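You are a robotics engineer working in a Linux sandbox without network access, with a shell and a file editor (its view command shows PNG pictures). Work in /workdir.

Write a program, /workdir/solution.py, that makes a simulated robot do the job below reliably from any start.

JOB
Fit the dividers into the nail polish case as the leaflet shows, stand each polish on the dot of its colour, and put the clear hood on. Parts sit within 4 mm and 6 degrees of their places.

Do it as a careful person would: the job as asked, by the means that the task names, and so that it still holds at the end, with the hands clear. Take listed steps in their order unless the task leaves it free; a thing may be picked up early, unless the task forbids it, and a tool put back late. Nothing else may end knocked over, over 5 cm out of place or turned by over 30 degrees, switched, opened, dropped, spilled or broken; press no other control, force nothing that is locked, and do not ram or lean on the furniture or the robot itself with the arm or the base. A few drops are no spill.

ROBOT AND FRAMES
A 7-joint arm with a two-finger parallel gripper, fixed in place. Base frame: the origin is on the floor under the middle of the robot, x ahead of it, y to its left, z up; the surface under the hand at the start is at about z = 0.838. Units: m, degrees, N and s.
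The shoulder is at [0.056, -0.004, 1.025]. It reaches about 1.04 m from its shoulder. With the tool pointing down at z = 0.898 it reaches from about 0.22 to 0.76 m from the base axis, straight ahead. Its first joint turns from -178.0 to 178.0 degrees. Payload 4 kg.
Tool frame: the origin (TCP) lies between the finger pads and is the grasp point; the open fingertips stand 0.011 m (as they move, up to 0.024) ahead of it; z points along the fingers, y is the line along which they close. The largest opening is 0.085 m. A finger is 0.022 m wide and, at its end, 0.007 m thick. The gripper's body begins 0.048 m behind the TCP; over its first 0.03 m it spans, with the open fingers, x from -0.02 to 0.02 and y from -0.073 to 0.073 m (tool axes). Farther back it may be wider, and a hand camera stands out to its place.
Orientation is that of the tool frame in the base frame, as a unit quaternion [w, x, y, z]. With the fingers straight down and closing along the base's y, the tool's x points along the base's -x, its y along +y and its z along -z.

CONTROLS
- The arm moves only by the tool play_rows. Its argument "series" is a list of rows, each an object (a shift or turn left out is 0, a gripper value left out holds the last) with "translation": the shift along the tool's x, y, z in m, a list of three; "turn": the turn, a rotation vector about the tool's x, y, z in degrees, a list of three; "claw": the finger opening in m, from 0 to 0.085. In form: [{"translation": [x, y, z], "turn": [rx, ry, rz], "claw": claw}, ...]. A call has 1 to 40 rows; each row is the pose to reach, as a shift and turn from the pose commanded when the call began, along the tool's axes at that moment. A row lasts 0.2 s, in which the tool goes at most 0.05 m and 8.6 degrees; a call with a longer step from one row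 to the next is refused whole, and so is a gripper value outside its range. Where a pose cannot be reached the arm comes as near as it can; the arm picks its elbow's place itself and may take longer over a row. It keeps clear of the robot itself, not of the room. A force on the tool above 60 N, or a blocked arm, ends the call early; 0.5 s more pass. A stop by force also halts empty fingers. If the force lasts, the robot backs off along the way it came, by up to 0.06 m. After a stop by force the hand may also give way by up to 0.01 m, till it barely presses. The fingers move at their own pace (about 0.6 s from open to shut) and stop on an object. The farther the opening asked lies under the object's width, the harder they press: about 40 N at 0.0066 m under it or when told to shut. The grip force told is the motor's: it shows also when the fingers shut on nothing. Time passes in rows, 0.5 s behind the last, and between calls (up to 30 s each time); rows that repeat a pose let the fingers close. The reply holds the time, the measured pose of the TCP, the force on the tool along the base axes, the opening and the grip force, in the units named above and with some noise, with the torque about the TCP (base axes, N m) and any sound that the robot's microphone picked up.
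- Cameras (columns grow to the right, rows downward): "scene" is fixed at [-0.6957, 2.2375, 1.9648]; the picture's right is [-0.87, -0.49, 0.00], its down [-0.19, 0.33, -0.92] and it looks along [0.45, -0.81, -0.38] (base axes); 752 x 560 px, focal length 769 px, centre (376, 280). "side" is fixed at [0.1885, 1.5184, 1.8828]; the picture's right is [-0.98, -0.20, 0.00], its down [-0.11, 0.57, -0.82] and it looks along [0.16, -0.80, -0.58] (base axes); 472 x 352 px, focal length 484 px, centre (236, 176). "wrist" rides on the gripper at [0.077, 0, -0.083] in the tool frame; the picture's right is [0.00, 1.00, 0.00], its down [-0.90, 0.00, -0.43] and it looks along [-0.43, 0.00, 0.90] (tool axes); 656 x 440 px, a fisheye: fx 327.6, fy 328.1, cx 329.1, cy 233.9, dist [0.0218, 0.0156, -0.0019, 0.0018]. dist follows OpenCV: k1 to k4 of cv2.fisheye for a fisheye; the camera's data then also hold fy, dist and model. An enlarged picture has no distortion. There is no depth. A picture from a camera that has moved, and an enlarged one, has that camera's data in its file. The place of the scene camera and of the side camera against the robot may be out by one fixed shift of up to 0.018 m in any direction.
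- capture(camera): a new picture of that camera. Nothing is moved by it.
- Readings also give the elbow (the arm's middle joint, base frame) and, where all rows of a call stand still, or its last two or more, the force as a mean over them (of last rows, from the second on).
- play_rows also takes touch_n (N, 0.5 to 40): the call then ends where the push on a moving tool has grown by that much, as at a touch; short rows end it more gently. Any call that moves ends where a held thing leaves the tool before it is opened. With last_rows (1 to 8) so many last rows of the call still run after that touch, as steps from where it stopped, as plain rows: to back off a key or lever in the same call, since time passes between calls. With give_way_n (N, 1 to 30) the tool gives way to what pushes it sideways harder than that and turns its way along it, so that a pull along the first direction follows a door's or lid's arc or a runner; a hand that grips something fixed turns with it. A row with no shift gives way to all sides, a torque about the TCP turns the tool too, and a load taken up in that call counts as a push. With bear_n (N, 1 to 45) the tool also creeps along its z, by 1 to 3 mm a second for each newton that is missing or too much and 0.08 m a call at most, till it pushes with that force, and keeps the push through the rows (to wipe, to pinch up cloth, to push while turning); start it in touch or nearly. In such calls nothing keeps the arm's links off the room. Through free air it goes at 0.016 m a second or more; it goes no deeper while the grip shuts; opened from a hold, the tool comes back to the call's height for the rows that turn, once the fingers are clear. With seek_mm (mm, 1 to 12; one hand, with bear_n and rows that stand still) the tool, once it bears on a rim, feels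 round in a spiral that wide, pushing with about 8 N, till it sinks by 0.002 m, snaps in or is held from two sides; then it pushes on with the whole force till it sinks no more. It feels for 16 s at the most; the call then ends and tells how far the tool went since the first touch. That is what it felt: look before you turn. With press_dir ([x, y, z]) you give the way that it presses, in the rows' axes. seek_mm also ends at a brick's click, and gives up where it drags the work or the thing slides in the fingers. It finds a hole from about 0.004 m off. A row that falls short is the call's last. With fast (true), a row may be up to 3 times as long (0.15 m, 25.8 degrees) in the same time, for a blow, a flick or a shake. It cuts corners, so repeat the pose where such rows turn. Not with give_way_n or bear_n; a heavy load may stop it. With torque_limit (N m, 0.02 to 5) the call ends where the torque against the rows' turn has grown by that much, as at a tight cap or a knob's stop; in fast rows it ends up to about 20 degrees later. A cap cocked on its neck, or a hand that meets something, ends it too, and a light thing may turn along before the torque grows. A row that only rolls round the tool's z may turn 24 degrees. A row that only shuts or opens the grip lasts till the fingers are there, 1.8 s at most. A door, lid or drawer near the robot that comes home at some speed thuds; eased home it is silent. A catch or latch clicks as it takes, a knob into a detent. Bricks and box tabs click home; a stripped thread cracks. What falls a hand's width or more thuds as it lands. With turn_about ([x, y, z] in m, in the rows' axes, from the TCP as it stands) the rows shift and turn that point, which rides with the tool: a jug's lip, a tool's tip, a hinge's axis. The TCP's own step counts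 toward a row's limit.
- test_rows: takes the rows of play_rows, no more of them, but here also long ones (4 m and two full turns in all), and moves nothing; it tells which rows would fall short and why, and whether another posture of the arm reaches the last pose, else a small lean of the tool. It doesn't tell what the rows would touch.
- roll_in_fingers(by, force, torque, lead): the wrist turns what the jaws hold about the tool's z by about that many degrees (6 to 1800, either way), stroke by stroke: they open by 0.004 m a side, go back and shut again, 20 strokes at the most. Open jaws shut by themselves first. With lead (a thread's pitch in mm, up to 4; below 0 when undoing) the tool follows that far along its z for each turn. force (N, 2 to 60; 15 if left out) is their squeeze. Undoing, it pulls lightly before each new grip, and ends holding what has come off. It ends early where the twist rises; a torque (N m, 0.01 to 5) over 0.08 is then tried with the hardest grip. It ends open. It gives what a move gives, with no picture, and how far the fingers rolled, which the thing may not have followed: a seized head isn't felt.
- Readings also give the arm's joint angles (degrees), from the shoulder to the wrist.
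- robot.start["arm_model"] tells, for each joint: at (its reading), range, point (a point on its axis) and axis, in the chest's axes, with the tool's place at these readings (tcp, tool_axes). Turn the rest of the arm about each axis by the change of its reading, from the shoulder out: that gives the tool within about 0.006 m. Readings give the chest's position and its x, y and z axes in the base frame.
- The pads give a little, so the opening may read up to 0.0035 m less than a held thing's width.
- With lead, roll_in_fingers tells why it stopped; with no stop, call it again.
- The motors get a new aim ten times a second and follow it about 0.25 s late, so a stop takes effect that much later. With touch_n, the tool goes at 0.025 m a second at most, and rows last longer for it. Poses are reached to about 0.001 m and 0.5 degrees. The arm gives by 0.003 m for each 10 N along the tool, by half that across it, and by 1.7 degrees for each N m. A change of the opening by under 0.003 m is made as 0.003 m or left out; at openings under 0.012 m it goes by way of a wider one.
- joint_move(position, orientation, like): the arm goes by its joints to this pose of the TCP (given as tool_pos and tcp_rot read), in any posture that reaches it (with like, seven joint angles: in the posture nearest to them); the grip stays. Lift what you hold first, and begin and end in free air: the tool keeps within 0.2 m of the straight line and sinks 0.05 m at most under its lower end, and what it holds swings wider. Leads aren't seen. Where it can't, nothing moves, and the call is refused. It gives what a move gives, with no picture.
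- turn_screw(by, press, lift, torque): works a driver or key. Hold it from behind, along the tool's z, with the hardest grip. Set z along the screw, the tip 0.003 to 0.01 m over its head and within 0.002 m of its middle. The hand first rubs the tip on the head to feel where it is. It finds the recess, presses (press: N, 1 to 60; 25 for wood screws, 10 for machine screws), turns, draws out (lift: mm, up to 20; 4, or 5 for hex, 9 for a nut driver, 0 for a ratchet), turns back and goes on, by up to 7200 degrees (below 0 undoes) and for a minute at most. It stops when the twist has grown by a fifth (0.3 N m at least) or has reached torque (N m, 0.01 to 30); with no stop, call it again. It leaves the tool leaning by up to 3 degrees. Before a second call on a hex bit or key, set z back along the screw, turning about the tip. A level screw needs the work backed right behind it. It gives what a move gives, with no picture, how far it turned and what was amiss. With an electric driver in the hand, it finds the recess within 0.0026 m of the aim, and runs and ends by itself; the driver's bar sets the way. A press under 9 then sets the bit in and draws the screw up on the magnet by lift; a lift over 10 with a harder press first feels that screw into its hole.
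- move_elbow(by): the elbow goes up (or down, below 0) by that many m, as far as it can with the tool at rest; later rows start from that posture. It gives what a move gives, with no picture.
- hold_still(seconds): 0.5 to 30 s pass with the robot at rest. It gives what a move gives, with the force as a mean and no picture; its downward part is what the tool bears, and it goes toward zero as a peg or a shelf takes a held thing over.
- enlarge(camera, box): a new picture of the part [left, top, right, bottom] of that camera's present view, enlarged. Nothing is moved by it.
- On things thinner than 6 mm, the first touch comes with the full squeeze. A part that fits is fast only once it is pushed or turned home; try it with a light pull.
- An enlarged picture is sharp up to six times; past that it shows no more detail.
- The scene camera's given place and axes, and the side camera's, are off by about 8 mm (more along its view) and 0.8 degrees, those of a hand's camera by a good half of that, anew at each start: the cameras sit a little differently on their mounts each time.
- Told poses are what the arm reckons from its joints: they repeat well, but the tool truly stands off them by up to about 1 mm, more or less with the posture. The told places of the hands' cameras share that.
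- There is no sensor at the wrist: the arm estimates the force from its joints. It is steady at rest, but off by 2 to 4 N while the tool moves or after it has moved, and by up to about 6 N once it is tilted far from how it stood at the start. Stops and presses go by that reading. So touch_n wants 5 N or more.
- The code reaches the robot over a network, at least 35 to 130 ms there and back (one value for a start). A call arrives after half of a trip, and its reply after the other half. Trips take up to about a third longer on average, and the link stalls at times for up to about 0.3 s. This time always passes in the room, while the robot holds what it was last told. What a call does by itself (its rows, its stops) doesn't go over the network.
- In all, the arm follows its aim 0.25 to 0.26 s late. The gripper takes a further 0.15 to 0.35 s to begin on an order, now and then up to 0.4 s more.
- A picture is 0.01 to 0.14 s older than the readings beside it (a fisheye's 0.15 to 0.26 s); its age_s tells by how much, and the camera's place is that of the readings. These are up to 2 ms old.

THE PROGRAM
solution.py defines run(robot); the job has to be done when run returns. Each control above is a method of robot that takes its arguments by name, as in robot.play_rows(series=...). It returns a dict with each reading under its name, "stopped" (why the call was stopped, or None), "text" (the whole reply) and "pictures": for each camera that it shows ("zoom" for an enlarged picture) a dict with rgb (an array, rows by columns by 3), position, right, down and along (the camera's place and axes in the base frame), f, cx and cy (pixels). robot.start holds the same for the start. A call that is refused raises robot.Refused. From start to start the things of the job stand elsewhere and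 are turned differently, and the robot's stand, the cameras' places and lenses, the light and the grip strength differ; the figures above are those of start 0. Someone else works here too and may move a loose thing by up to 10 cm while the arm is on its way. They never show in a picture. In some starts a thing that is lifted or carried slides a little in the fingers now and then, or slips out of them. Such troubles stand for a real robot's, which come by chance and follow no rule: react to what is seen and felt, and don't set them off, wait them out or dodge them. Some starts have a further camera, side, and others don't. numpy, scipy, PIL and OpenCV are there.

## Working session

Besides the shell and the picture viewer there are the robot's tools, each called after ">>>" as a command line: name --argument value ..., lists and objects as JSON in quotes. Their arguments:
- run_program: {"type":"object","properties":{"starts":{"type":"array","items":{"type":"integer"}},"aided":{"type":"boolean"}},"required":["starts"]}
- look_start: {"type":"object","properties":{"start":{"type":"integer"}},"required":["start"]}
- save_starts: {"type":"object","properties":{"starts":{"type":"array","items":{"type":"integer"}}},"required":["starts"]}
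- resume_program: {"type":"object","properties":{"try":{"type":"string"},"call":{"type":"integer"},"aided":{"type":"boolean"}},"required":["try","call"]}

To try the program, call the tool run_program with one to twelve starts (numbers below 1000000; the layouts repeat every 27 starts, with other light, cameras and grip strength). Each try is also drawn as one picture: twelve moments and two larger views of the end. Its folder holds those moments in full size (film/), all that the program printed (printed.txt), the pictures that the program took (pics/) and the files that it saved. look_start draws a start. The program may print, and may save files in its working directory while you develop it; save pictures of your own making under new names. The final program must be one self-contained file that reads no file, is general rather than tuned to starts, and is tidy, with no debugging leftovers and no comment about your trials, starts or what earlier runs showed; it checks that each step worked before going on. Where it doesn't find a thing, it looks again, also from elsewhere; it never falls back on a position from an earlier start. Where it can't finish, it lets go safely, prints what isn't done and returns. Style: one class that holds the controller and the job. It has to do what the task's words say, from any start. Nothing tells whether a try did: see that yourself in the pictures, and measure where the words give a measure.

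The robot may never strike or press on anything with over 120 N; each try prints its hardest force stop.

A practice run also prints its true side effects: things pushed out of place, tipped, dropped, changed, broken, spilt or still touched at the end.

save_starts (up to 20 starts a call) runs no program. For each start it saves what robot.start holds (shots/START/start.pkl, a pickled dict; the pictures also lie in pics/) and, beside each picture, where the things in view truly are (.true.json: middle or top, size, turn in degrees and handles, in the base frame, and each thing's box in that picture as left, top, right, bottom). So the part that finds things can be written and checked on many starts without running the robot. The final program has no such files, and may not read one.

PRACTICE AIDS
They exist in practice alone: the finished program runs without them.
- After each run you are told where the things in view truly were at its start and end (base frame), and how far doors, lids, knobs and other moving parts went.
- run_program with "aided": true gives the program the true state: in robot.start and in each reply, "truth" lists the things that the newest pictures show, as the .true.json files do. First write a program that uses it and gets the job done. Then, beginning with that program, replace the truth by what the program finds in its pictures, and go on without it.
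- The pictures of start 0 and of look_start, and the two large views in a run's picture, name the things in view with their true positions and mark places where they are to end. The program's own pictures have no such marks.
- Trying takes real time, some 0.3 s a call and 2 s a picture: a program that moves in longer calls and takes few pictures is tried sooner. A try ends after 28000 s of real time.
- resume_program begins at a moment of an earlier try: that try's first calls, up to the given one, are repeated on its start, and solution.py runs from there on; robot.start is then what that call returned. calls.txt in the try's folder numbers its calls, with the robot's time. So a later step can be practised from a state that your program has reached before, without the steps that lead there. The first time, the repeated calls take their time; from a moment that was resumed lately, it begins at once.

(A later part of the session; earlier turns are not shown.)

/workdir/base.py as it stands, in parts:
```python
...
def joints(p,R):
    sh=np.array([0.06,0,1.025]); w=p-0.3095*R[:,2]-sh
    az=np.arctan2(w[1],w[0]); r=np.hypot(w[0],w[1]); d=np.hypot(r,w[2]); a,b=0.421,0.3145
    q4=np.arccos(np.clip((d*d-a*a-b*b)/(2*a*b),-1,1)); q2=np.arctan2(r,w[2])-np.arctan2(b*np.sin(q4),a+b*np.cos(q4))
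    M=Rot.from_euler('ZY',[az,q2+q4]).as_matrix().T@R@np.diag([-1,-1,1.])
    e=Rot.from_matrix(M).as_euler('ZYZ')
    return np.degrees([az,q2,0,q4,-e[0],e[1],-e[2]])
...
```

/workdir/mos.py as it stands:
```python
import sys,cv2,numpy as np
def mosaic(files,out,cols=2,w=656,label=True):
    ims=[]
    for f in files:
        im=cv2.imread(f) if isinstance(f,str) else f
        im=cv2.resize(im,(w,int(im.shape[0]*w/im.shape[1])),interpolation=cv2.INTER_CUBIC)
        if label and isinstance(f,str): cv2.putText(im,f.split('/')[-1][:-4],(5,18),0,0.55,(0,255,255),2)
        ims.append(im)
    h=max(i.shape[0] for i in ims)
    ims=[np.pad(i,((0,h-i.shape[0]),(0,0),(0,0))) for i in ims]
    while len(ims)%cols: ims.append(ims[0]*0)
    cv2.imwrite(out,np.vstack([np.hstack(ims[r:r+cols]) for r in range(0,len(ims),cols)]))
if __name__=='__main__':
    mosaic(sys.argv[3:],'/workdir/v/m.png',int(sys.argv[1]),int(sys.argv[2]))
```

View /workdir/v/m.png

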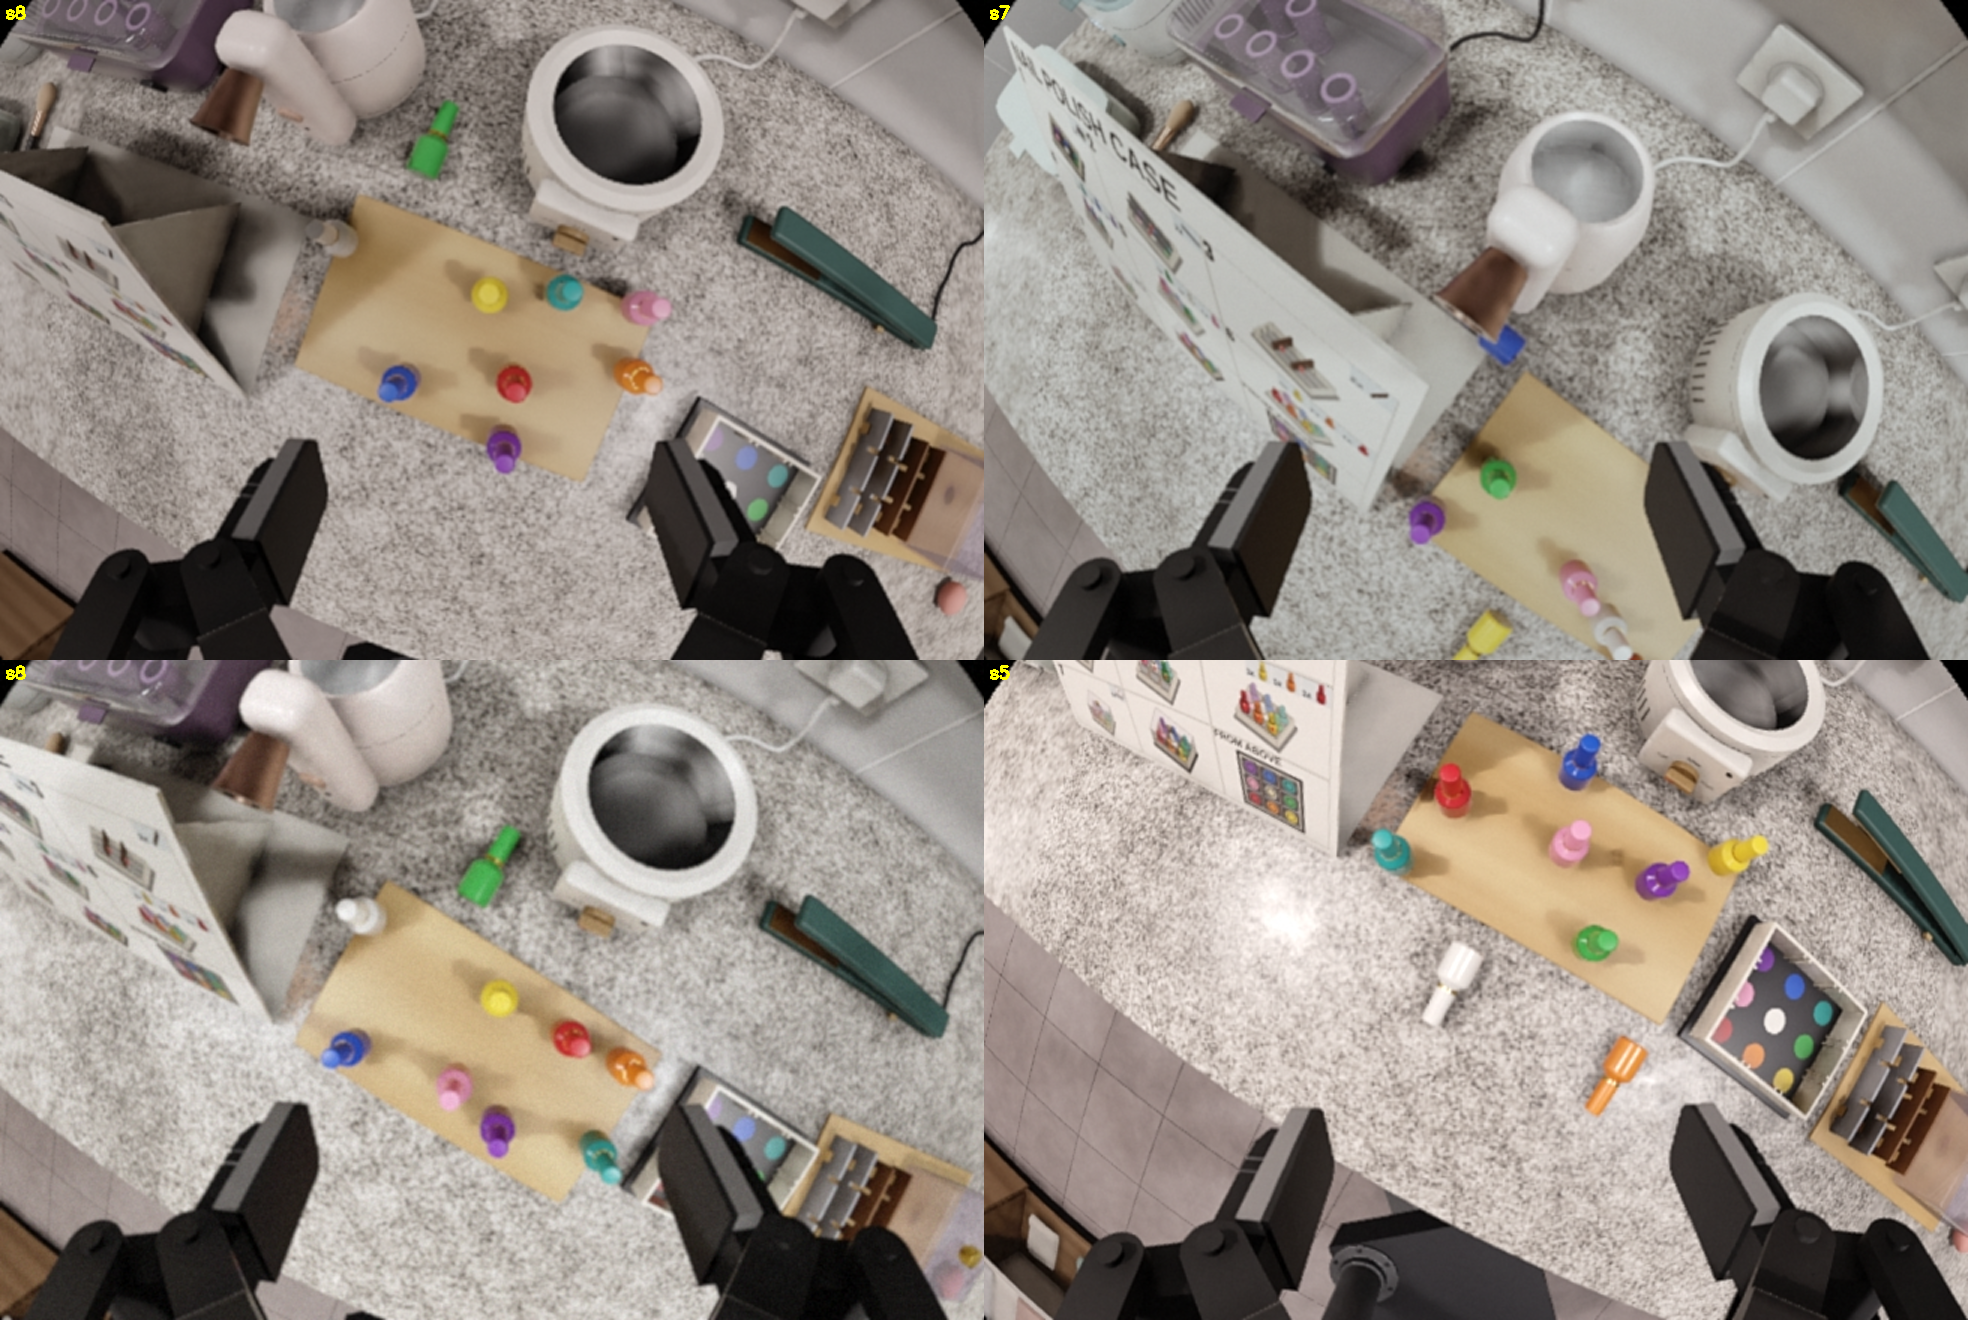

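```bash
cd /workdir
mkdir -p src; cat > src/a_head.py <<'E'
"""Assemble the nail polish case: dividers, nine polishes, hood."""
from types import SimpleNamespace as Record

import cv2
import numpy as np
from scipy import ndimage
from scipy.optimize import least_squares
from scipy.spatial.transform import Rotation

# Measures in m. Heights of parts count from their own foot.
COUNTER = 0.838
BOARD = COUNTER + 0.008
FLOOR = COUNTER + 0.012
WALL = 0.034
BASE = np.array([0.078, 0.069])
RIM = np.array([0.071, 0.062])
PITCH = np.array([0.046, 0.040])
DOT = 0.012
PLATE = 0.004
LENGTH = {'grey': 0.133, 'brown': 0.115}
SLOT = {'grey': 0.023, 'brown': 0.020}
HOOD = np.array([0.0755, 0.0665, 0.078])
KNOB, KNOB_TOP = 0.012, 0.104
BODY = np.array([[0.0, 0.0135], [0.002, 0.0148], [0.029, 0.0148], [0.031, 0.0135], [0.036, 0.008]])
CAP = np.array([[0.037, 0.0082], [0.0705, 0.0076], [0.072, 0.006]])

# The leaflet's order, with each dot's place in the case's own axes.
DOTS = {'teal': (1, 1), 'blue': (0, 1), 'purple': (-1, 1),
        'green': (1, 0), 'white': (0, 0), 'pink': (-1, 0),
        'yellow': (1, -1), 'orange': (0, -1), 'red': (-1, -1)}
# Hue, its spread, and the saturations between which a colour fades in and out.
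PAINT = {'teal': (178, 16, 0.22, 0.40, 2), 'blue': (222, 16, 0.25, 0.45, 2),
         'purple': (278, 16, 0.25, 0.45, 2), 'green': (126, 22, 0.20, 0.40, 2),
         'pink': (335, 13, 0.14, 0.26, 0.62), 'yellow': (53, 7, 0.35, 0.55, 2),
         'orange': (27, 7, 0.50, 0.68, 2), 'red': (356, 11, 0.45, 0.62, 2),
         'wood': (39, 8, 0.22, 0.34, 0.80), 'brown': (18, 12, 0.18, 0.32, 2),
         'brass': (48, 9, 0.45, 0.62, 2)}

UP = np.array([0.0, 0.0, 1.0])
CAMERA = np.array([0.077, 0.0, -0.083])
CAMERA_AXES = np.array([[0.0, -0.9028, -0.43], [1.0, 0.0, 0.0], [0.0, -0.43, 0.9028]])
OPEN = 0.085


# ------------------------------------------------------------------ geometry

def unit(v):
    return v / np.maximum(np.linalg.norm(v, axis=-1, keepdims=True), 1e-12)


def ramp(x, low, high):
    return np.clip((x - low) / (high - low), 0.0, 1.0)


def wrap(angle, period=2 * np.pi):
    return (angle + period / 2) % period - period / 2


def spin(vector):
    return cv2.Rodrigues(np.asarray(vector, float))[0]


def turn_of(axes):
    return Rotation.from_matrix(axes).as_rotvec()


def heading(angle):
    return np.array([np.cos(angle), np.sin(angle), 0.0])


def azimuth(v):
    return np.arctan2(v[1], v[0])


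def level(point, z):
    return np.array([point[0], point[1], z])


def pose(place, axes):
    matrix = np.eye(4)
    matrix[:3, :3], matrix[:3, 3] = axes, place
    return matrix


def flat_pose(x, y, z, yaw):
    return pose([x, y, z], spin(yaw * UP))


def shifted(frame, shift):
    return pose(frame[:3, 3] + shift, frame[:3, :3])


def nudged(frame, change):
    """The frame shifted along, and turned about, its own axes."""
    return frame @ pose(change[:3], spin(change[3:6]))


def carry(frame, points):
    return points @ frame[:3, :3].T + frame[:3, 3]


def tilt_of(frame):
    return np.degrees(np.arccos(np.clip(frame[2, 2], -1, 1)))


def along(axis):
    """Axes whose z is the given direction."""
    x = unit(np.cross(axis, UP)) if abs(axis[2]) < 0.9 else unit(np.cross([0.0, 1.0, 0.0], axis))
    return np.column_stack([x, np.cross(axis, x), axis])


def hand_axes(yaw, lean=0.0):
    """Fingers down, the tool's x along yaw, the fingers leaning that way by lean."""
    return spin(yaw * UP) @ np.diag([1.0, -1.0, -1.0]) @ spin([0.0, lean, 0.0])


def reach_of_tips(opening):
    """How far the fingertips stand ahead of the TCP."""
    return 0.024 - 0.93 * (0.0571 - np.sqrt(0.0571 ** 2 - (opening / 2 - 0.005) ** 2))


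def corners(xs, ys, zs):
    return np.array([[x, y, z] for x in xs for y in ys for z in zs])


def finger_hulls(opening):
    """The fingers and their links as convex point sets in the tool's axes."""
    y, tip = opening / 2, reach_of_tips(opening)
    knee = 0.062 + 0.011 * opening / OPEN
    hulls = [np.vstack([corners((-0.011, 0.011), (y, y + 0.0075), (tip,)),
                        corners((-0.011, 0.011), (y, y + 0.013), (tip - 0.018, tip - 0.038))]),
             np.vstack([corners((-0.018, 0.018), (y, y + 0.029), (tip - 0.038,)),
                        corners((-0.02, 0.02), (0.004, knee), (-0.062, -0.078))])]
    return hulls + [hull * [1, -1, 1] for hull in hulls]


# ------------------------------------------------------------------ pictures

def project(view, points):
    local = (points - view.place) @ view.axes
    x, y, z = local[..., 0], local[..., 1], local[..., 2]
    if view.dist is None:
        scale = 1 / np.maximum(z, 1e-3)
    else:
        radius = np.maximum(np.hypot(x, y), 1e-9)
        angle = np.arctan2(radius, z)
        scale = angle * np.polyval([*view.dist[::-1], 1.0], np.minimum(angle, 1.4) ** 2) / radius
    return np.stack([view.fx * x * scale + view.cx, view.fy * y * scale + view.cy], -1)


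def sample(image, pixels):
    """The image's values at these pixels, 0 outside it."""
    flat = np.clip(pixels.reshape(-1, 2), -9, 9999).astype(np.float32)
    grid = np.vstack([flat, np.zeros((-len(flat) % 1024, 2), np.float32)]).reshape(-1, 1024, 2)
    values = cv2.remap(image, grid, None, cv2.INTER_LINEAR)
    return values.reshape(-1, *image.shape[2:])[:len(flat)].reshape(*pixels.shape[:-1], *image.shape[2:])


def blur(image, sigma):
    return cv2.GaussianBlur(image, (0, 0), sigma)


def aim(view, mount):
    """Set the view's place and axes from the told ones and the camera's error on its mount."""
    true = nudged(view.told, mount)
    view.place, view.axes = true[:3, 3], true[:3, :3]
    view.tool = view.told @ np.linalg.inv(pose(CAMERA, CAMERA_AXES))


def read_view(picture, mount, balance, opening):
    left, _, right = np.linalg.svd(np.column_stack([picture[k] for k in ('right', 'down', 'along')]))
    fisheye = picture.get('model') == 'fisheye'
    view = Record(told=pose(picture['position'], left @ right), fx=picture['f'],
                  fy=picture.get('fy', picture['f']), cx=picture['cx'] - 0.3 * fisheye,
                  cy=picture['cy'] - 0.4 * fisheye, dist=np.array(picture['dist']) if fisheye else None,
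                  rgb=picture['rgb'].astype(np.float32) * np.float32(balance), layers={}, ground=None)
    aim(view, mount)
    clear = np.ones(view.rgb.shape[:2], np.uint8)
    for hull in finger_hulls(opening) + [corners((-0.021, 0.021), (-0.043, 0.043), (-0.048, -0.078))]:
        dense = (hull[:, None, None] + np.linspace(0, 1, 5)[:, None] * (hull - hull[:, None])[:, :, None])
        pixels = np.clip(project(view, carry(view.tool, dense.reshape(-1, 3))), -2e4, 2e4)
        cv2.fillConvexPoly(clear, cv2.convexHull(pixels.round().astype(np.int32)), 0)
    margin = 2 * int(0.012 * view.fx) + 1
    view.clear = cv2.erode(clear, np.ones((margin, margin), np.uint8)).astype(np.float32)
    return view


def layer(view, name):
    """A picture of how much each pixel looks like the named colour or kind of surface."""
    if name in view.layers:
        return view.layers[name]
    if name == 'hsv':
        image = cv2.cvtColor(blur(view.rgb, 0.8), cv2.COLOR_RGB2HSV)
    elif name == 'log':
        image = np.log(blur(view.rgb, 0.7) + 0.1)
    elif name == 'edges':
        red, green, blue = cv2.split(layer(view, 'log'))
        image = cv2.merge([(red + green + blue) / 3, 2 * (red - green), 2 * (green - blue)])
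    elif name == 'light':
        image = np.log(layer(view, 'hsv')[..., 2] + 0.1)
    elif name == 'tint':
        image = layer(view, 'log') @ np.float32([2.5, -5, 2.5])
    else:
        hue, saturation, value = cv2.split(layer(view, 'hsv'))
        if name == 'dark':
            image = ramp(value, 0.75, 0.4) * ramp(saturation, 0.45, 0.3)
        elif name in ('white', 'grey'):
            image = ramp(saturation, 0.3, 0.18)
            image *= ramp(value, 0.45, 0.75) if name == 'white' else ramp(value, 1.35, 1.15)
            if view.ground is not None:
                image *= 1 - view.ground
        else:
            middle, spread, faint, full, most = PAINT[name]
            image = (ramp(abs(wrap(hue - middle, 360)), 1.5 * spread, 0.7 * spread) * ramp(saturation, faint, full)
                     * ramp(saturation, most + 0.12, most) * ramp(value, 0.05, 0.12))
    view.layers[name] = image.astype(np.float32)
    return view.layers[name]


def plan_grid(low, high, step):
    xs, ys = np.arange(low[0], high[0], step), np.arange(low[1], high[1], step)
    return np.stack([*np.meshgrid(xs, ys), np.zeros((len(ys), len(xs)))], -1).astype(np.float32)


def plan_map(views, name, grid, z):
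    """A layer seen from above on the plane at z, as a mean over the views."""
    total, weight = 0.0, 0.3
    for view in views:
        pixels = project(view, grid + z * UP)
        clear = sample(view.clear, pixels)
        total, weight = total + clear * sample(layer(view, name), pixels), weight + clear
    return (total / weight).astype(np.float32)


def peaks(score, count, apart):
    rows, columns = np.nonzero(score == ndimage.maximum_filter(score, apart))
    order = np.argsort(-score[rows, columns])[:count]
    return list(zip(rows[order], columns[order]))


def scan(views, pattern, centre, reach, yaws, count, step=0.002):
    """The best (score, x, y, yaw) of a pattern of (layer, z, points, weight) near the centre."""
    half = int(max(np.linalg.norm(points, axis=1).max() for _, _, points, _ in pattern) / step) + 2
    grid = plan_grid(centre[:2] - reach - half * step, centre[:2] + reach + half * step, step)
    maps = {key: blur(plan_map(views, key[0], grid, key[1]), 0.7) for key in {part[:2] for part in pattern}}
    rows, columns = grid.shape[0] - 2 * half, grid.shape[1] - 2 * half
    best, best_yaw = np.full((rows, columns), -9, np.float32), np.zeros((rows, columns))
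    for yaw in yaws:
        score = np.zeros((rows, columns), np.float32)
        for name, z, points, weight in pattern:
            for i, j in np.round(points @ spin(yaw * UP)[:2, :2].T / step).astype(int) + half:
                score += maps[name, z][j:j + rows, i:i + columns] * np.float32(weight / len(points))
        best_yaw[score > best] = yaw
        best = np.maximum(best, score)
    return [(float(best[j, i]), *grid[j + half, i + half, :2].astype(float), best_yaw[j, i])
            for j, i in peaks(best, count, int(0.03 / step))]


# ------------------------------------------------------------------ free space

def mark_ground(views, grid):
    """Mark where each view shows the bare counter: there its grain agrees with other views."""
    step = float(grid[0, 1, 0] - grid[0, 0, 0])
    grains = []
    for view in views:
        pixels = project(view, grid + COUNTER * UP)
        flat = sample(layer(view, 'edges')[..., 0].copy(), pixels)
        grain = blur(flat, 0.7) - blur(flat, 2.5)
        grain /= np.sqrt(blur(grain * grain, 2.0)) + 0.004
        dx, dy = cv2.Sobel(grain, -1, 1, 0), cv2.Sobel(grain, -1, 0, 1)
        xx, xy, yy = blur(dx * dx, 3.0), blur(dx * dy, 3.0), blur(dy * dy, 3.0)
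        even = np.hypot(xx - yy, 2 * xy) < 0.85 * (xx + yy)
        grains.append(grain * even * (sample(view.clear, pixels) > 0.99))
    best = [np.zeros_like(grain) for grain in grains]
    for i, first in enumerate(grains):
        for j, second in enumerate(grains[:i]):
            if np.linalg.norm(views[i].place - views[j].place) > 0.03:
                match = blur(first * second, 3.0)
                best[i], best[j] = np.maximum(best[i], match), np.maximum(best[j], match)
    counter = np.zeros(grid.shape[:2], bool)
    for view, match in zip(views, best):
        bare = cv2.morphologyEx((match > 0.4).astype(np.uint8), cv2.MORPH_OPEN, np.ones((7, 7), np.uint8))
        bare = cv2.morphologyEx(bare, cv2.MORPH_CLOSE, np.ones((7, 7), np.uint8))
        counter |= bare > 0
        view.ground = sample(bare.astype(np.float32), (foot_points(view, COUNTER) - grid[0, 0, :2]) / step)
        view.layers = {}
    return counter


def foot_points(view, z):
    """Where each pixel's ray meets the plane at z."""
    rows, columns = view.clear.shape
    x, y = np.meshgrid((np.arange(columns) - view.cx) / view.fx, (np.arange(rows) - view.cy) / view.fy)
    depth = np.ones_like(x)
    if view.dist is not None:
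        angle = radius = np.maximum(np.hypot(x, y), 1e-9)
        for _ in range(4):
            angle = radius / np.polyval([*view.dist[::-1], 1.0], angle ** 2)
        depth = radius / np.tan(angle)
    rays = np.stack([x, y, depth], -1) @ view.axes.T
    return view.place[:2] + rays[..., :2] * (z - view.place[2]) / np.minimum(rays[..., 2:], -1e-3)
E
cat > src/b_fit.py <<'E'


# ------------------------------------------------------------------ outlines
# An outline gives, for a camera at `eye` in the thing's own axes, points on the thing's edges,
# the tangent at each (half the stretch that the point stands for) and the way out of the thing.

def line(start, end, out, spacing=0.008):
    start, end = np.array(start, float), np.array(end, float)
    count = max(1, round(np.linalg.norm(end - start) / spacing))
    points = start + (np.arange(count)[:, None] + 0.5) / count * (end - start)
    return np.hstack([points, np.tile((end - start) / count * 0.45, (count, 1)), np.tile(out, (count, 1))])


def ring(centre, radius, count):
    out = np.array([heading(a) for a in np.arange(count) * 2 * np.pi / count])
    return np.hstack([centre + radius * out, np.cross(UP, out) * radius * 1.6 / count, out])


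def frame_lines(half, z, inset=0.004, sign=1):
    (a, b), (c, d) = half, half - inset
    return np.vstack([line([-c, s * b, z], [c, s * b, z], [0, s * sign, 0]) for s in (-1, 1)]
                     + [line([s * a, -d, z], [s * a, d, z], [s * sign, 0, 0]) for s in (-1, 1)])


def box_edges(low, high, eye, creases=True, spacing=0.008):
    """The edges of a box that the eye sees: its silhouette and, if asked, those inside it."""
    found = []
    for k in range(3):
        i, j = (k + 1) % 3, (k + 2) % 3
        for si, sj in ((-1, -1), (-1, 1), (1, -1), (1, 1)):
            start, out = np.array(low, float), np.zeros(3)
            start[i], start[j] = (low, high)[si > 0][i], (low, high)[sj > 0][j]
            out[i], out[j] = si, sj
            faces = int(si * (eye[i] - start[i]) > 0) + int(sj * (eye[j] - start[j]) > 0)
            if faces == 1 or (faces == 2 and creases):
                end = start.copy()
                end[k] = high[k]
                found.append(line(start, end, out, spacing))
    return np.vstack(found)


def behind(points, eye, z):
    """Where the lines from the eye to the points cross the height z."""
    return points[:, :2] + (eye[:2] - points[:, :2]) * (z - points[:, 2:3]) / (eye[2] - points[:, 2:3])


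def dots_outline(eye, colours=DOTS):
    edges = np.vstack([ring(level(PITCH * DOTS[colour], 0.0), DOT, 16) for colour in colours])
    return edges[np.all(abs(behind(edges[:, :3], eye, WALL)) < RIM - 0.008, axis=1)]


def case_outline(eye):
    base = box_edges(level(-BASE, -0.012), level(BASE, 0.0), eye, creases=False)
    base = base[np.any(abs(behind(base[:, :3], eye, WALL)) > RIM + 0.002, axis=1)]
    return np.vstack([frame_lines(RIM - 0.0003, WALL), frame_lines(RIM - 0.0037, WALL, sign=-1), base])


def divider_outline(eye, kind):
    half, slot = LENGTH[kind] / 2, SLOT[kind]
    edges = box_edges([-half, -PLATE / 2, 0.0], [half, PLATE / 2, WALL], eye, spacing=0.005)
    open_side = WALL if kind == 'grey' else 0.0
    edges = edges[(abs(abs(edges[:, 0]) - slot) > 0.0045) | (abs(edges[:, 2] - open_side) > 1e-4)]
    near = np.sign(eye[1]) * PLATE / 2
    cuts = [line([x, near, WALL / 2], [x, near, open_side], [-side, 0, 0], 0.006)
            for side in (-1, 1) for x in (side * 0.0026 - slot, side * 0.0026 + slot)]
    if kind == 'grey':
        cuts += [line([x, -PLATE / 2, WALL], [x, PLATE / 2, WALL], [-side, 0, 0])
                 for side in (-1, 1) for x in (side * 0.0028 - slot, side * 0.0028 + slot)]
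    return np.vstack([edges] + cuts)


def hood_outline(eye):
    return box_edges(level(-HOOD, 0.0), HOOD, eye, creases=False, spacing=0.012)


def turned_outline(eye, profile, spacing=0.006):
    """The silhouette of a convex turned part, given as rows of height and radius."""
    ray = unit(profile[:, 0].mean() * UP - eye)
    side = unit(np.cross(UP, ray) + [1e-9, 0.0, 0.0])
    ahead = np.cross(ray, side)
    angles = (np.arange(16) + 0.5) * np.pi / 8
    out = np.cos(angles)[:, None] * side + np.sin(angles)[:, None] * ahead
    rim = profile[np.argmax(out[:, 2:] * profile[:, 0] + np.hypot(out[:, :1], out[:, 1:2]) * profile[:, 1], 1)]
    parts = [np.hstack([rim[:, :1] * UP + rim[:, 1:] * unit(out * [1, 1, 0]), np.cross(ray, out) * 0.0012, out])]
    first, last = profile[profile[:, 1] > 0.9 * profile[:, 1].max()][[0, -1], 0]
    for height in np.arange(first + 0.003, last - 0.002, spacing / max(ahead[2], 0.2)):
        radius = np.interp(height, *profile.T)
        parts += [np.hstack([height * UP + s * radius * side, ahead * 0.002, s * side])[None] for s in (-1, 1)]
    return np.vstack(parts)


def covered(points, eye, profile, margin):
    """Whether the eye sees the points within a turned part's silhouette."""
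    rays = unit(points - eye)
    heights = np.linspace(profile[0, 0], profile[-1, 0], 12)
    crossings = eye + rays[:, None] * ((heights - eye[2]) / np.where(abs(rays[:, 2:]) < 1e-6, 1e-6, rays[:, 2:]))[..., None]
    return np.any(np.hypot(crossings[..., 0], crossings[..., 1]) < np.interp(heights, *profile.T) + margin, 1)


def polish_outline(eye):
    body, cap = turned_outline(eye, BODY), turned_outline(eye, CAP)
    return np.vstack([body[~covered(body[:, :3], eye, CAP, 0.002)], cap[~covered(cap[:, :3], eye, BODY, 0.002)]])


def knob_outline(eye):
    return turned_outline(eye, np.array([[KNOB_TOP - 0.018, KNOB], [KNOB_TOP - 0.002, KNOB], [KNOB_TOP, KNOB - 0.002]]))


# ------------------------------------------------------------------ fitting

def eye_of(view, frame):
    return (view.place - frame[:3, 3]) @ frame[:3, :3]


def edge_probe(view, frame, outline):
    """The outline's points that the view shows, with their pixels, tangents and outward normals."""
    edges = outline(eye_of(view, frame))
    pixels, ahead, outside = project(view, carry(frame, np.stack(
        [edges[:, :3], edges[:, :3] + edges[:, 3:6], edges[:, :3] + 0.001 * edges[:, 6:]])))
    tangents = ahead - pixels
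    normals = unit(tangents[:, ::-1] * [1, -1])
    normals *= np.where(np.sum(normals * (outside - pixels), 1) < 0, -1, 1)[:, None]
    seen = (sample(view.clear, pixels) > 0.99) & (np.linalg.norm(tangents, axis=1) > 0.7)
    return edges[seen, :3], pixels[seen], tangents[seen], normals[seen]


def edge_strength(view, name, pixels, tangents, normals, span):
    """How strong an edge crosses each normal, pixel by pixel from -span to span."""
    steps = np.arange(-span - 1, span + 2)
    spots = (pixels[:, None, None] + steps[:, None, None] * normals[:, None, None]
             + np.linspace(-1, 1, 5)[:, None] * tangents[:, None, None])
    values = sample(layer(view, name), spots).mean(2)
    drop = values[:, :-2] - values[:, 2:]
    strength = np.linalg.norm(drop, axis=2) if drop.ndim == 3 else np.maximum(drop, 0)
    return strength * (sample(view.clear, spots[:, :, 2]) > 0.99)[:, 1:-1]


def nearest_edges(strength, expected, window):
    """The offset and strength of the best edge near each expected offset."""
    span, rows = strength.shape[1] // 2, np.arange(len(strength))
    offsets = np.arange(-span, span + 1)
    crest = np.zeros_like(strength)
    crest[:, 1:-1] = strength[:, 1:-1] * (strength[:, 1:-1] >= np.maximum(strength[:, :-2], strength[:, 2:]))
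    near = np.exp(-0.5 * ((offsets - expected[:, None]) / np.reshape(window, (-1, 1))) ** 2)
    k = np.clip(np.argmax(np.sqrt(crest) * near, 1), 1, 2 * span - 1)
    before, top, after = strength[rows, k - 1], crest[rows, k], strength[rows, k + 1]
    return k - span + np.clip(0.5 * (before - after) / np.minimum(before - 2 * top + after, -1e-6), -1, 1), top


def fit(views, frame, cues, spread, rounds=3):
    """Fit a thing's pose to its edges. cues: (outline, layer, weight); spread: the doubt about the
    pose, three shifts in mm and three turns in degrees, in its own axes. Gives the pose and, from
    0 to 1, how well its edges are borne out."""
    spread = np.array(spread, float) * np.repeat([1e-3, np.pi / 180], 3)
    random, total, support = np.random.default_rng(0), np.zeros(6), 0.0
    for stage in range(rounds):
        reach = 0.3 ** stage
        rows = []
        for view in views:
            for outline, name, weight in cues:
                points, pixels, tangents, normals = edge_probe(view, frame, outline)
                if not len(points):
                    continue
                moved = np.stack([carry(nudged(frame, 1e-4 * way), points) for way in np.eye(6)])
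                slope = np.sum((project(view, moved) - pixels) * normals, 2).T * spread * 1e4
                scale = view.fx * 1e-3 / np.linalg.norm(carry(frame, points) - view.place, axis=1)
                rows.append((view, name, pixels, tangents, normals, slope, scale, np.full(len(points), weight)))
        if not rows:
            return frame, 0.0
        slope, scale, weight = (np.concatenate([row[k] for row in rows]) for k in (5, 6, 7))
        span = int(np.clip(2.5 * reach * np.linalg.norm(slope, axis=1).max(), 8, 120))
        strength = np.vstack([edge_strength(*row[:5], span) for row in rows])
        typical = max(np.median(strength.max(1)), 0.04)
        merit = (strength / (strength + typical) * weight[:, None]).astype(np.float32)

        change, index = np.zeros(6), np.arange(len(slope))
        for width in reach * np.array([1.0, 0.5, 0.25, 0.1])[stage:]:
            smooth = ndimage.gaussian_filter1d(merit, max(0.7, 0.15 * width * np.median(np.linalg.norm(slope, axis=1))))
            trials = change + width * random.standard_normal((1200, 6)) * random.uniform(0, 1.3, (1200, 1))
            at = np.clip(np.round(trials @ slope.T).astype(int) + span, 0, 2 * span)
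            change = trials[np.argmax(smooth[index, at].sum(1) / weight.sum() - 0.004 * ((total + trials) ** 2).sum(1))]

        window = np.maximum(1.2, 0.5 * scale)
        for _ in range(4):
            offset, top = nearest_edges(strength, slope @ change, window)
            sure = top / (top + 0.5 * typical)
            trust = weight * sure / (1 + ((offset - slope @ change) / (0.6 * window)) ** 2) ** 2 / window ** 2
            change = np.linalg.solve(slope.T * trust @ slope + np.eye(6), slope.T @ (trust * offset) - total)
        borne = ramp(abs(offset - slope @ change), 1.6 * window, 0.8 * window) * ramp(top, 0.02, 0.08)
        support = float(np.sum(weight * borne) / (weight.sum() + 5))
        frame, total = nudged(frame, change * spread), total + change
    return frame, support


def contrast(views, frame, outline, name, depth=0.003):
    """How much more of a layer lies just inside the outline than just outside it."""
    inside, outside, count = 0.0, 0.0, 8.0
    for view in views:
        edges = outline(eye_of(view, frame))
        pixels = project(view, carry(frame, edges[:, :3] + np.reshape([-depth, depth], (2, 1, 1)) * unit(edges[:, 6:])))
        seen = sample(view.clear, pixels).min(0)
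        values = sample(layer(view, name), pixels) * seen
        inside, outside, count = inside + values[0].sum(), outside + values[1].sum(), count + seen.sum()
    return float((inside - outside) / count)


def calibrate(views, case, mount):
    """Fit the camera's error on its mount, and the case's pose, to the dots in several views."""
    state = np.concatenate([mount, case[:3, 3], [azimuth(case[:3, 0])]])
    for window in (6.0, 3.0, 1.5):
        marks = []
        for view in views:
            aim(view, state[:6])
            seen, support = fit([view], flat_pose(*state[6:]), [(dots_outline, 'light', 1.0)],
                                np.array([1, 1, 1, 0.15, 0.15, 0.4]) * window, rounds=2)
            points, pixels, tangents, normals = edge_probe(view, seen, dots_outline)
            if support > 0.5:
                offset, _ = nearest_edges(edge_strength(view, 'light', pixels, tangents, normals, 6), 0 * pixels[:, 0], 1.5)
                marks.append((view, points, pixels + offset[:, None] * normals, normals))

        def misfit(trial):
            errors = [trial[:3] / 0.004, trial[3:6] / 0.007, [(trial[8] - FLOOR) / 0.00005]]
            for mark_view, mark_points, mark_pixels, mark_normals in marks:
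                aim(mark_view, trial[:6])
                error = np.sum((project(mark_view, carry(flat_pose(*trial[6:]), mark_points)) - mark_pixels) * mark_normals, 1)
                errors.append(error / (1 + (error / (2 * window)) ** 2) ** 0.25)
            return np.concatenate(errors)

        if len(marks) < 4:
            return None
        result = least_squares(misfit, state, x_scale=1e-3)
        state = result.x
    return (state[:6], flat_pose(*state[6:])) if np.median(abs(result.fun)) < 1.0 else None
E
cat > dev.py <<'E'
import pickle,glob,os,sys,time
import numpy as np, cv2
src=''.join(open(f).read() for f in sorted(glob.glob('/workdir/src/*.py')))
open('/workdir/sol.py','w').write(src)
sys.path.insert(0,'/workdir')
from sol import *
import sol
def oldview(f,mount=np.zeros(6),bal=np.ones(3)/170):
    d=pickle.load(open(f,'rb')); v=read_view(d['pic'],mount,bal,d['w']); v.truth=d['truth']; return v
def bgr(v): return np.clip(v.rgb[:,:,::-1]*170,0,255).astype(np.uint8).copy()
def draw(im,v,frame,outline,col=(0,255,255),k=1):
    _,px,t,n=edge_probe(v,frame,outline)
    for p,tt in zip(px,t): cv2.line(im,tuple((((p-tt*.7+.5)*k-.5)*16).astype(int)),tuple((((p+tt*.7+.5)*k-.5)*16).astype(int)),col,1,cv2.LINE_AA,4)
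    return im
from mos import mosaic
def show(ims,cols=3,w=656): mosaic(ims,'/workdir/v/m.png',cols,w)
def g8(a,lo=0,hi=1): return cv2.cvtColor((np.clip((a-lo)/(hi-lo),0,1)*255).astype(np.uint8),cv2.COLOR_GRAY2BGR)
E
cat > t1.py <<'E'
from dev import *
ims=[]
for st in (4,17,24,19):
    D=f'runs/007_start{st}/'
    raw=pickle.load(open(D+'s0.pkl','rb'))['pic']['rgb'].reshape(-1,3); bal=1/np.median(raw[raw.min(1)>90],0)
    vs=[oldview(D+f'c{i}.pkl',bal=bal) for i in range(6)]
    c=[t for t in vs[0].truth if t['name']=='nail polish case'][0]
    t=time.time(); m,case=calibrate(vs,flat_pose(c['centre'][0]+.004,c['centre'][1]-.003,FLOOR,np.radians(c['yaw']+2)),np.zeros(6))
    print(st,1/bal,(m[:3]*1e3).round(2),np.degrees(m[3:]).round(2),(case[:3,3]*1e3).round(1),np.degrees(azimuth(case[:3,0])).round(2),c['centre'],c['yaw'],time.time()-t)
    pickle.dump((m,bal,case),open(D+'cal.pk','wb'))
    S=[oldview(D+f's{i}.pkl',m,bal) for i in range(10)]
    t=time.time(); grid=plan_grid(case[:2,3]-.6,case[:2,3]+.6,.0015); cnt=mark_ground(S,grid); print(time.time()-t)
    for k in (8,5):
        v=S[k]; im=bgr(v); im[...,1]=np.clip(im[...,1]+v.ground*70,0,255); im[...,2]=np.clip(im[...,2]+(1-v.clear)*70,0,255); ims.append(im)
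show(ims[:6],3)
E
python3 t1.py
```

```text
4 [180. 167. 158.] [ 1.32 -1.42 -2.86] [-0.17  0.05  0.01] [453.1 339.  850.1] -51.3 [0.453, 0.339, 0.861] -51.0 0.5708723068237305
1.2410180568695068
17 [178. 170. 160.] [0.7  2.   5.62] [ 0.72  0.11 -0.3 ] [441.6 359.3 849.9] -51.49 [0.441, 0.36, 0.861] -51.0 0.3845217227935791
1.0335807800292969
24 [178. 175. 165.] [ 1.09 -0.41  2.96] [-0.05 -0.58  0.04] [405.5 406.1 849.9] -42.59 [0.406, 0.406, 0.861] -43.0 0.48816871643066406
1.2651605606079102
19 [176. 164. 152.] [-6.4  -0.51  4.74] [ 0.3  -0.13  0.29] [442.3 383.6 850. ] -48.54 [0.442, 0.384, 0.861] -49.0 0.4495246410369873
1.1732122898101807
```

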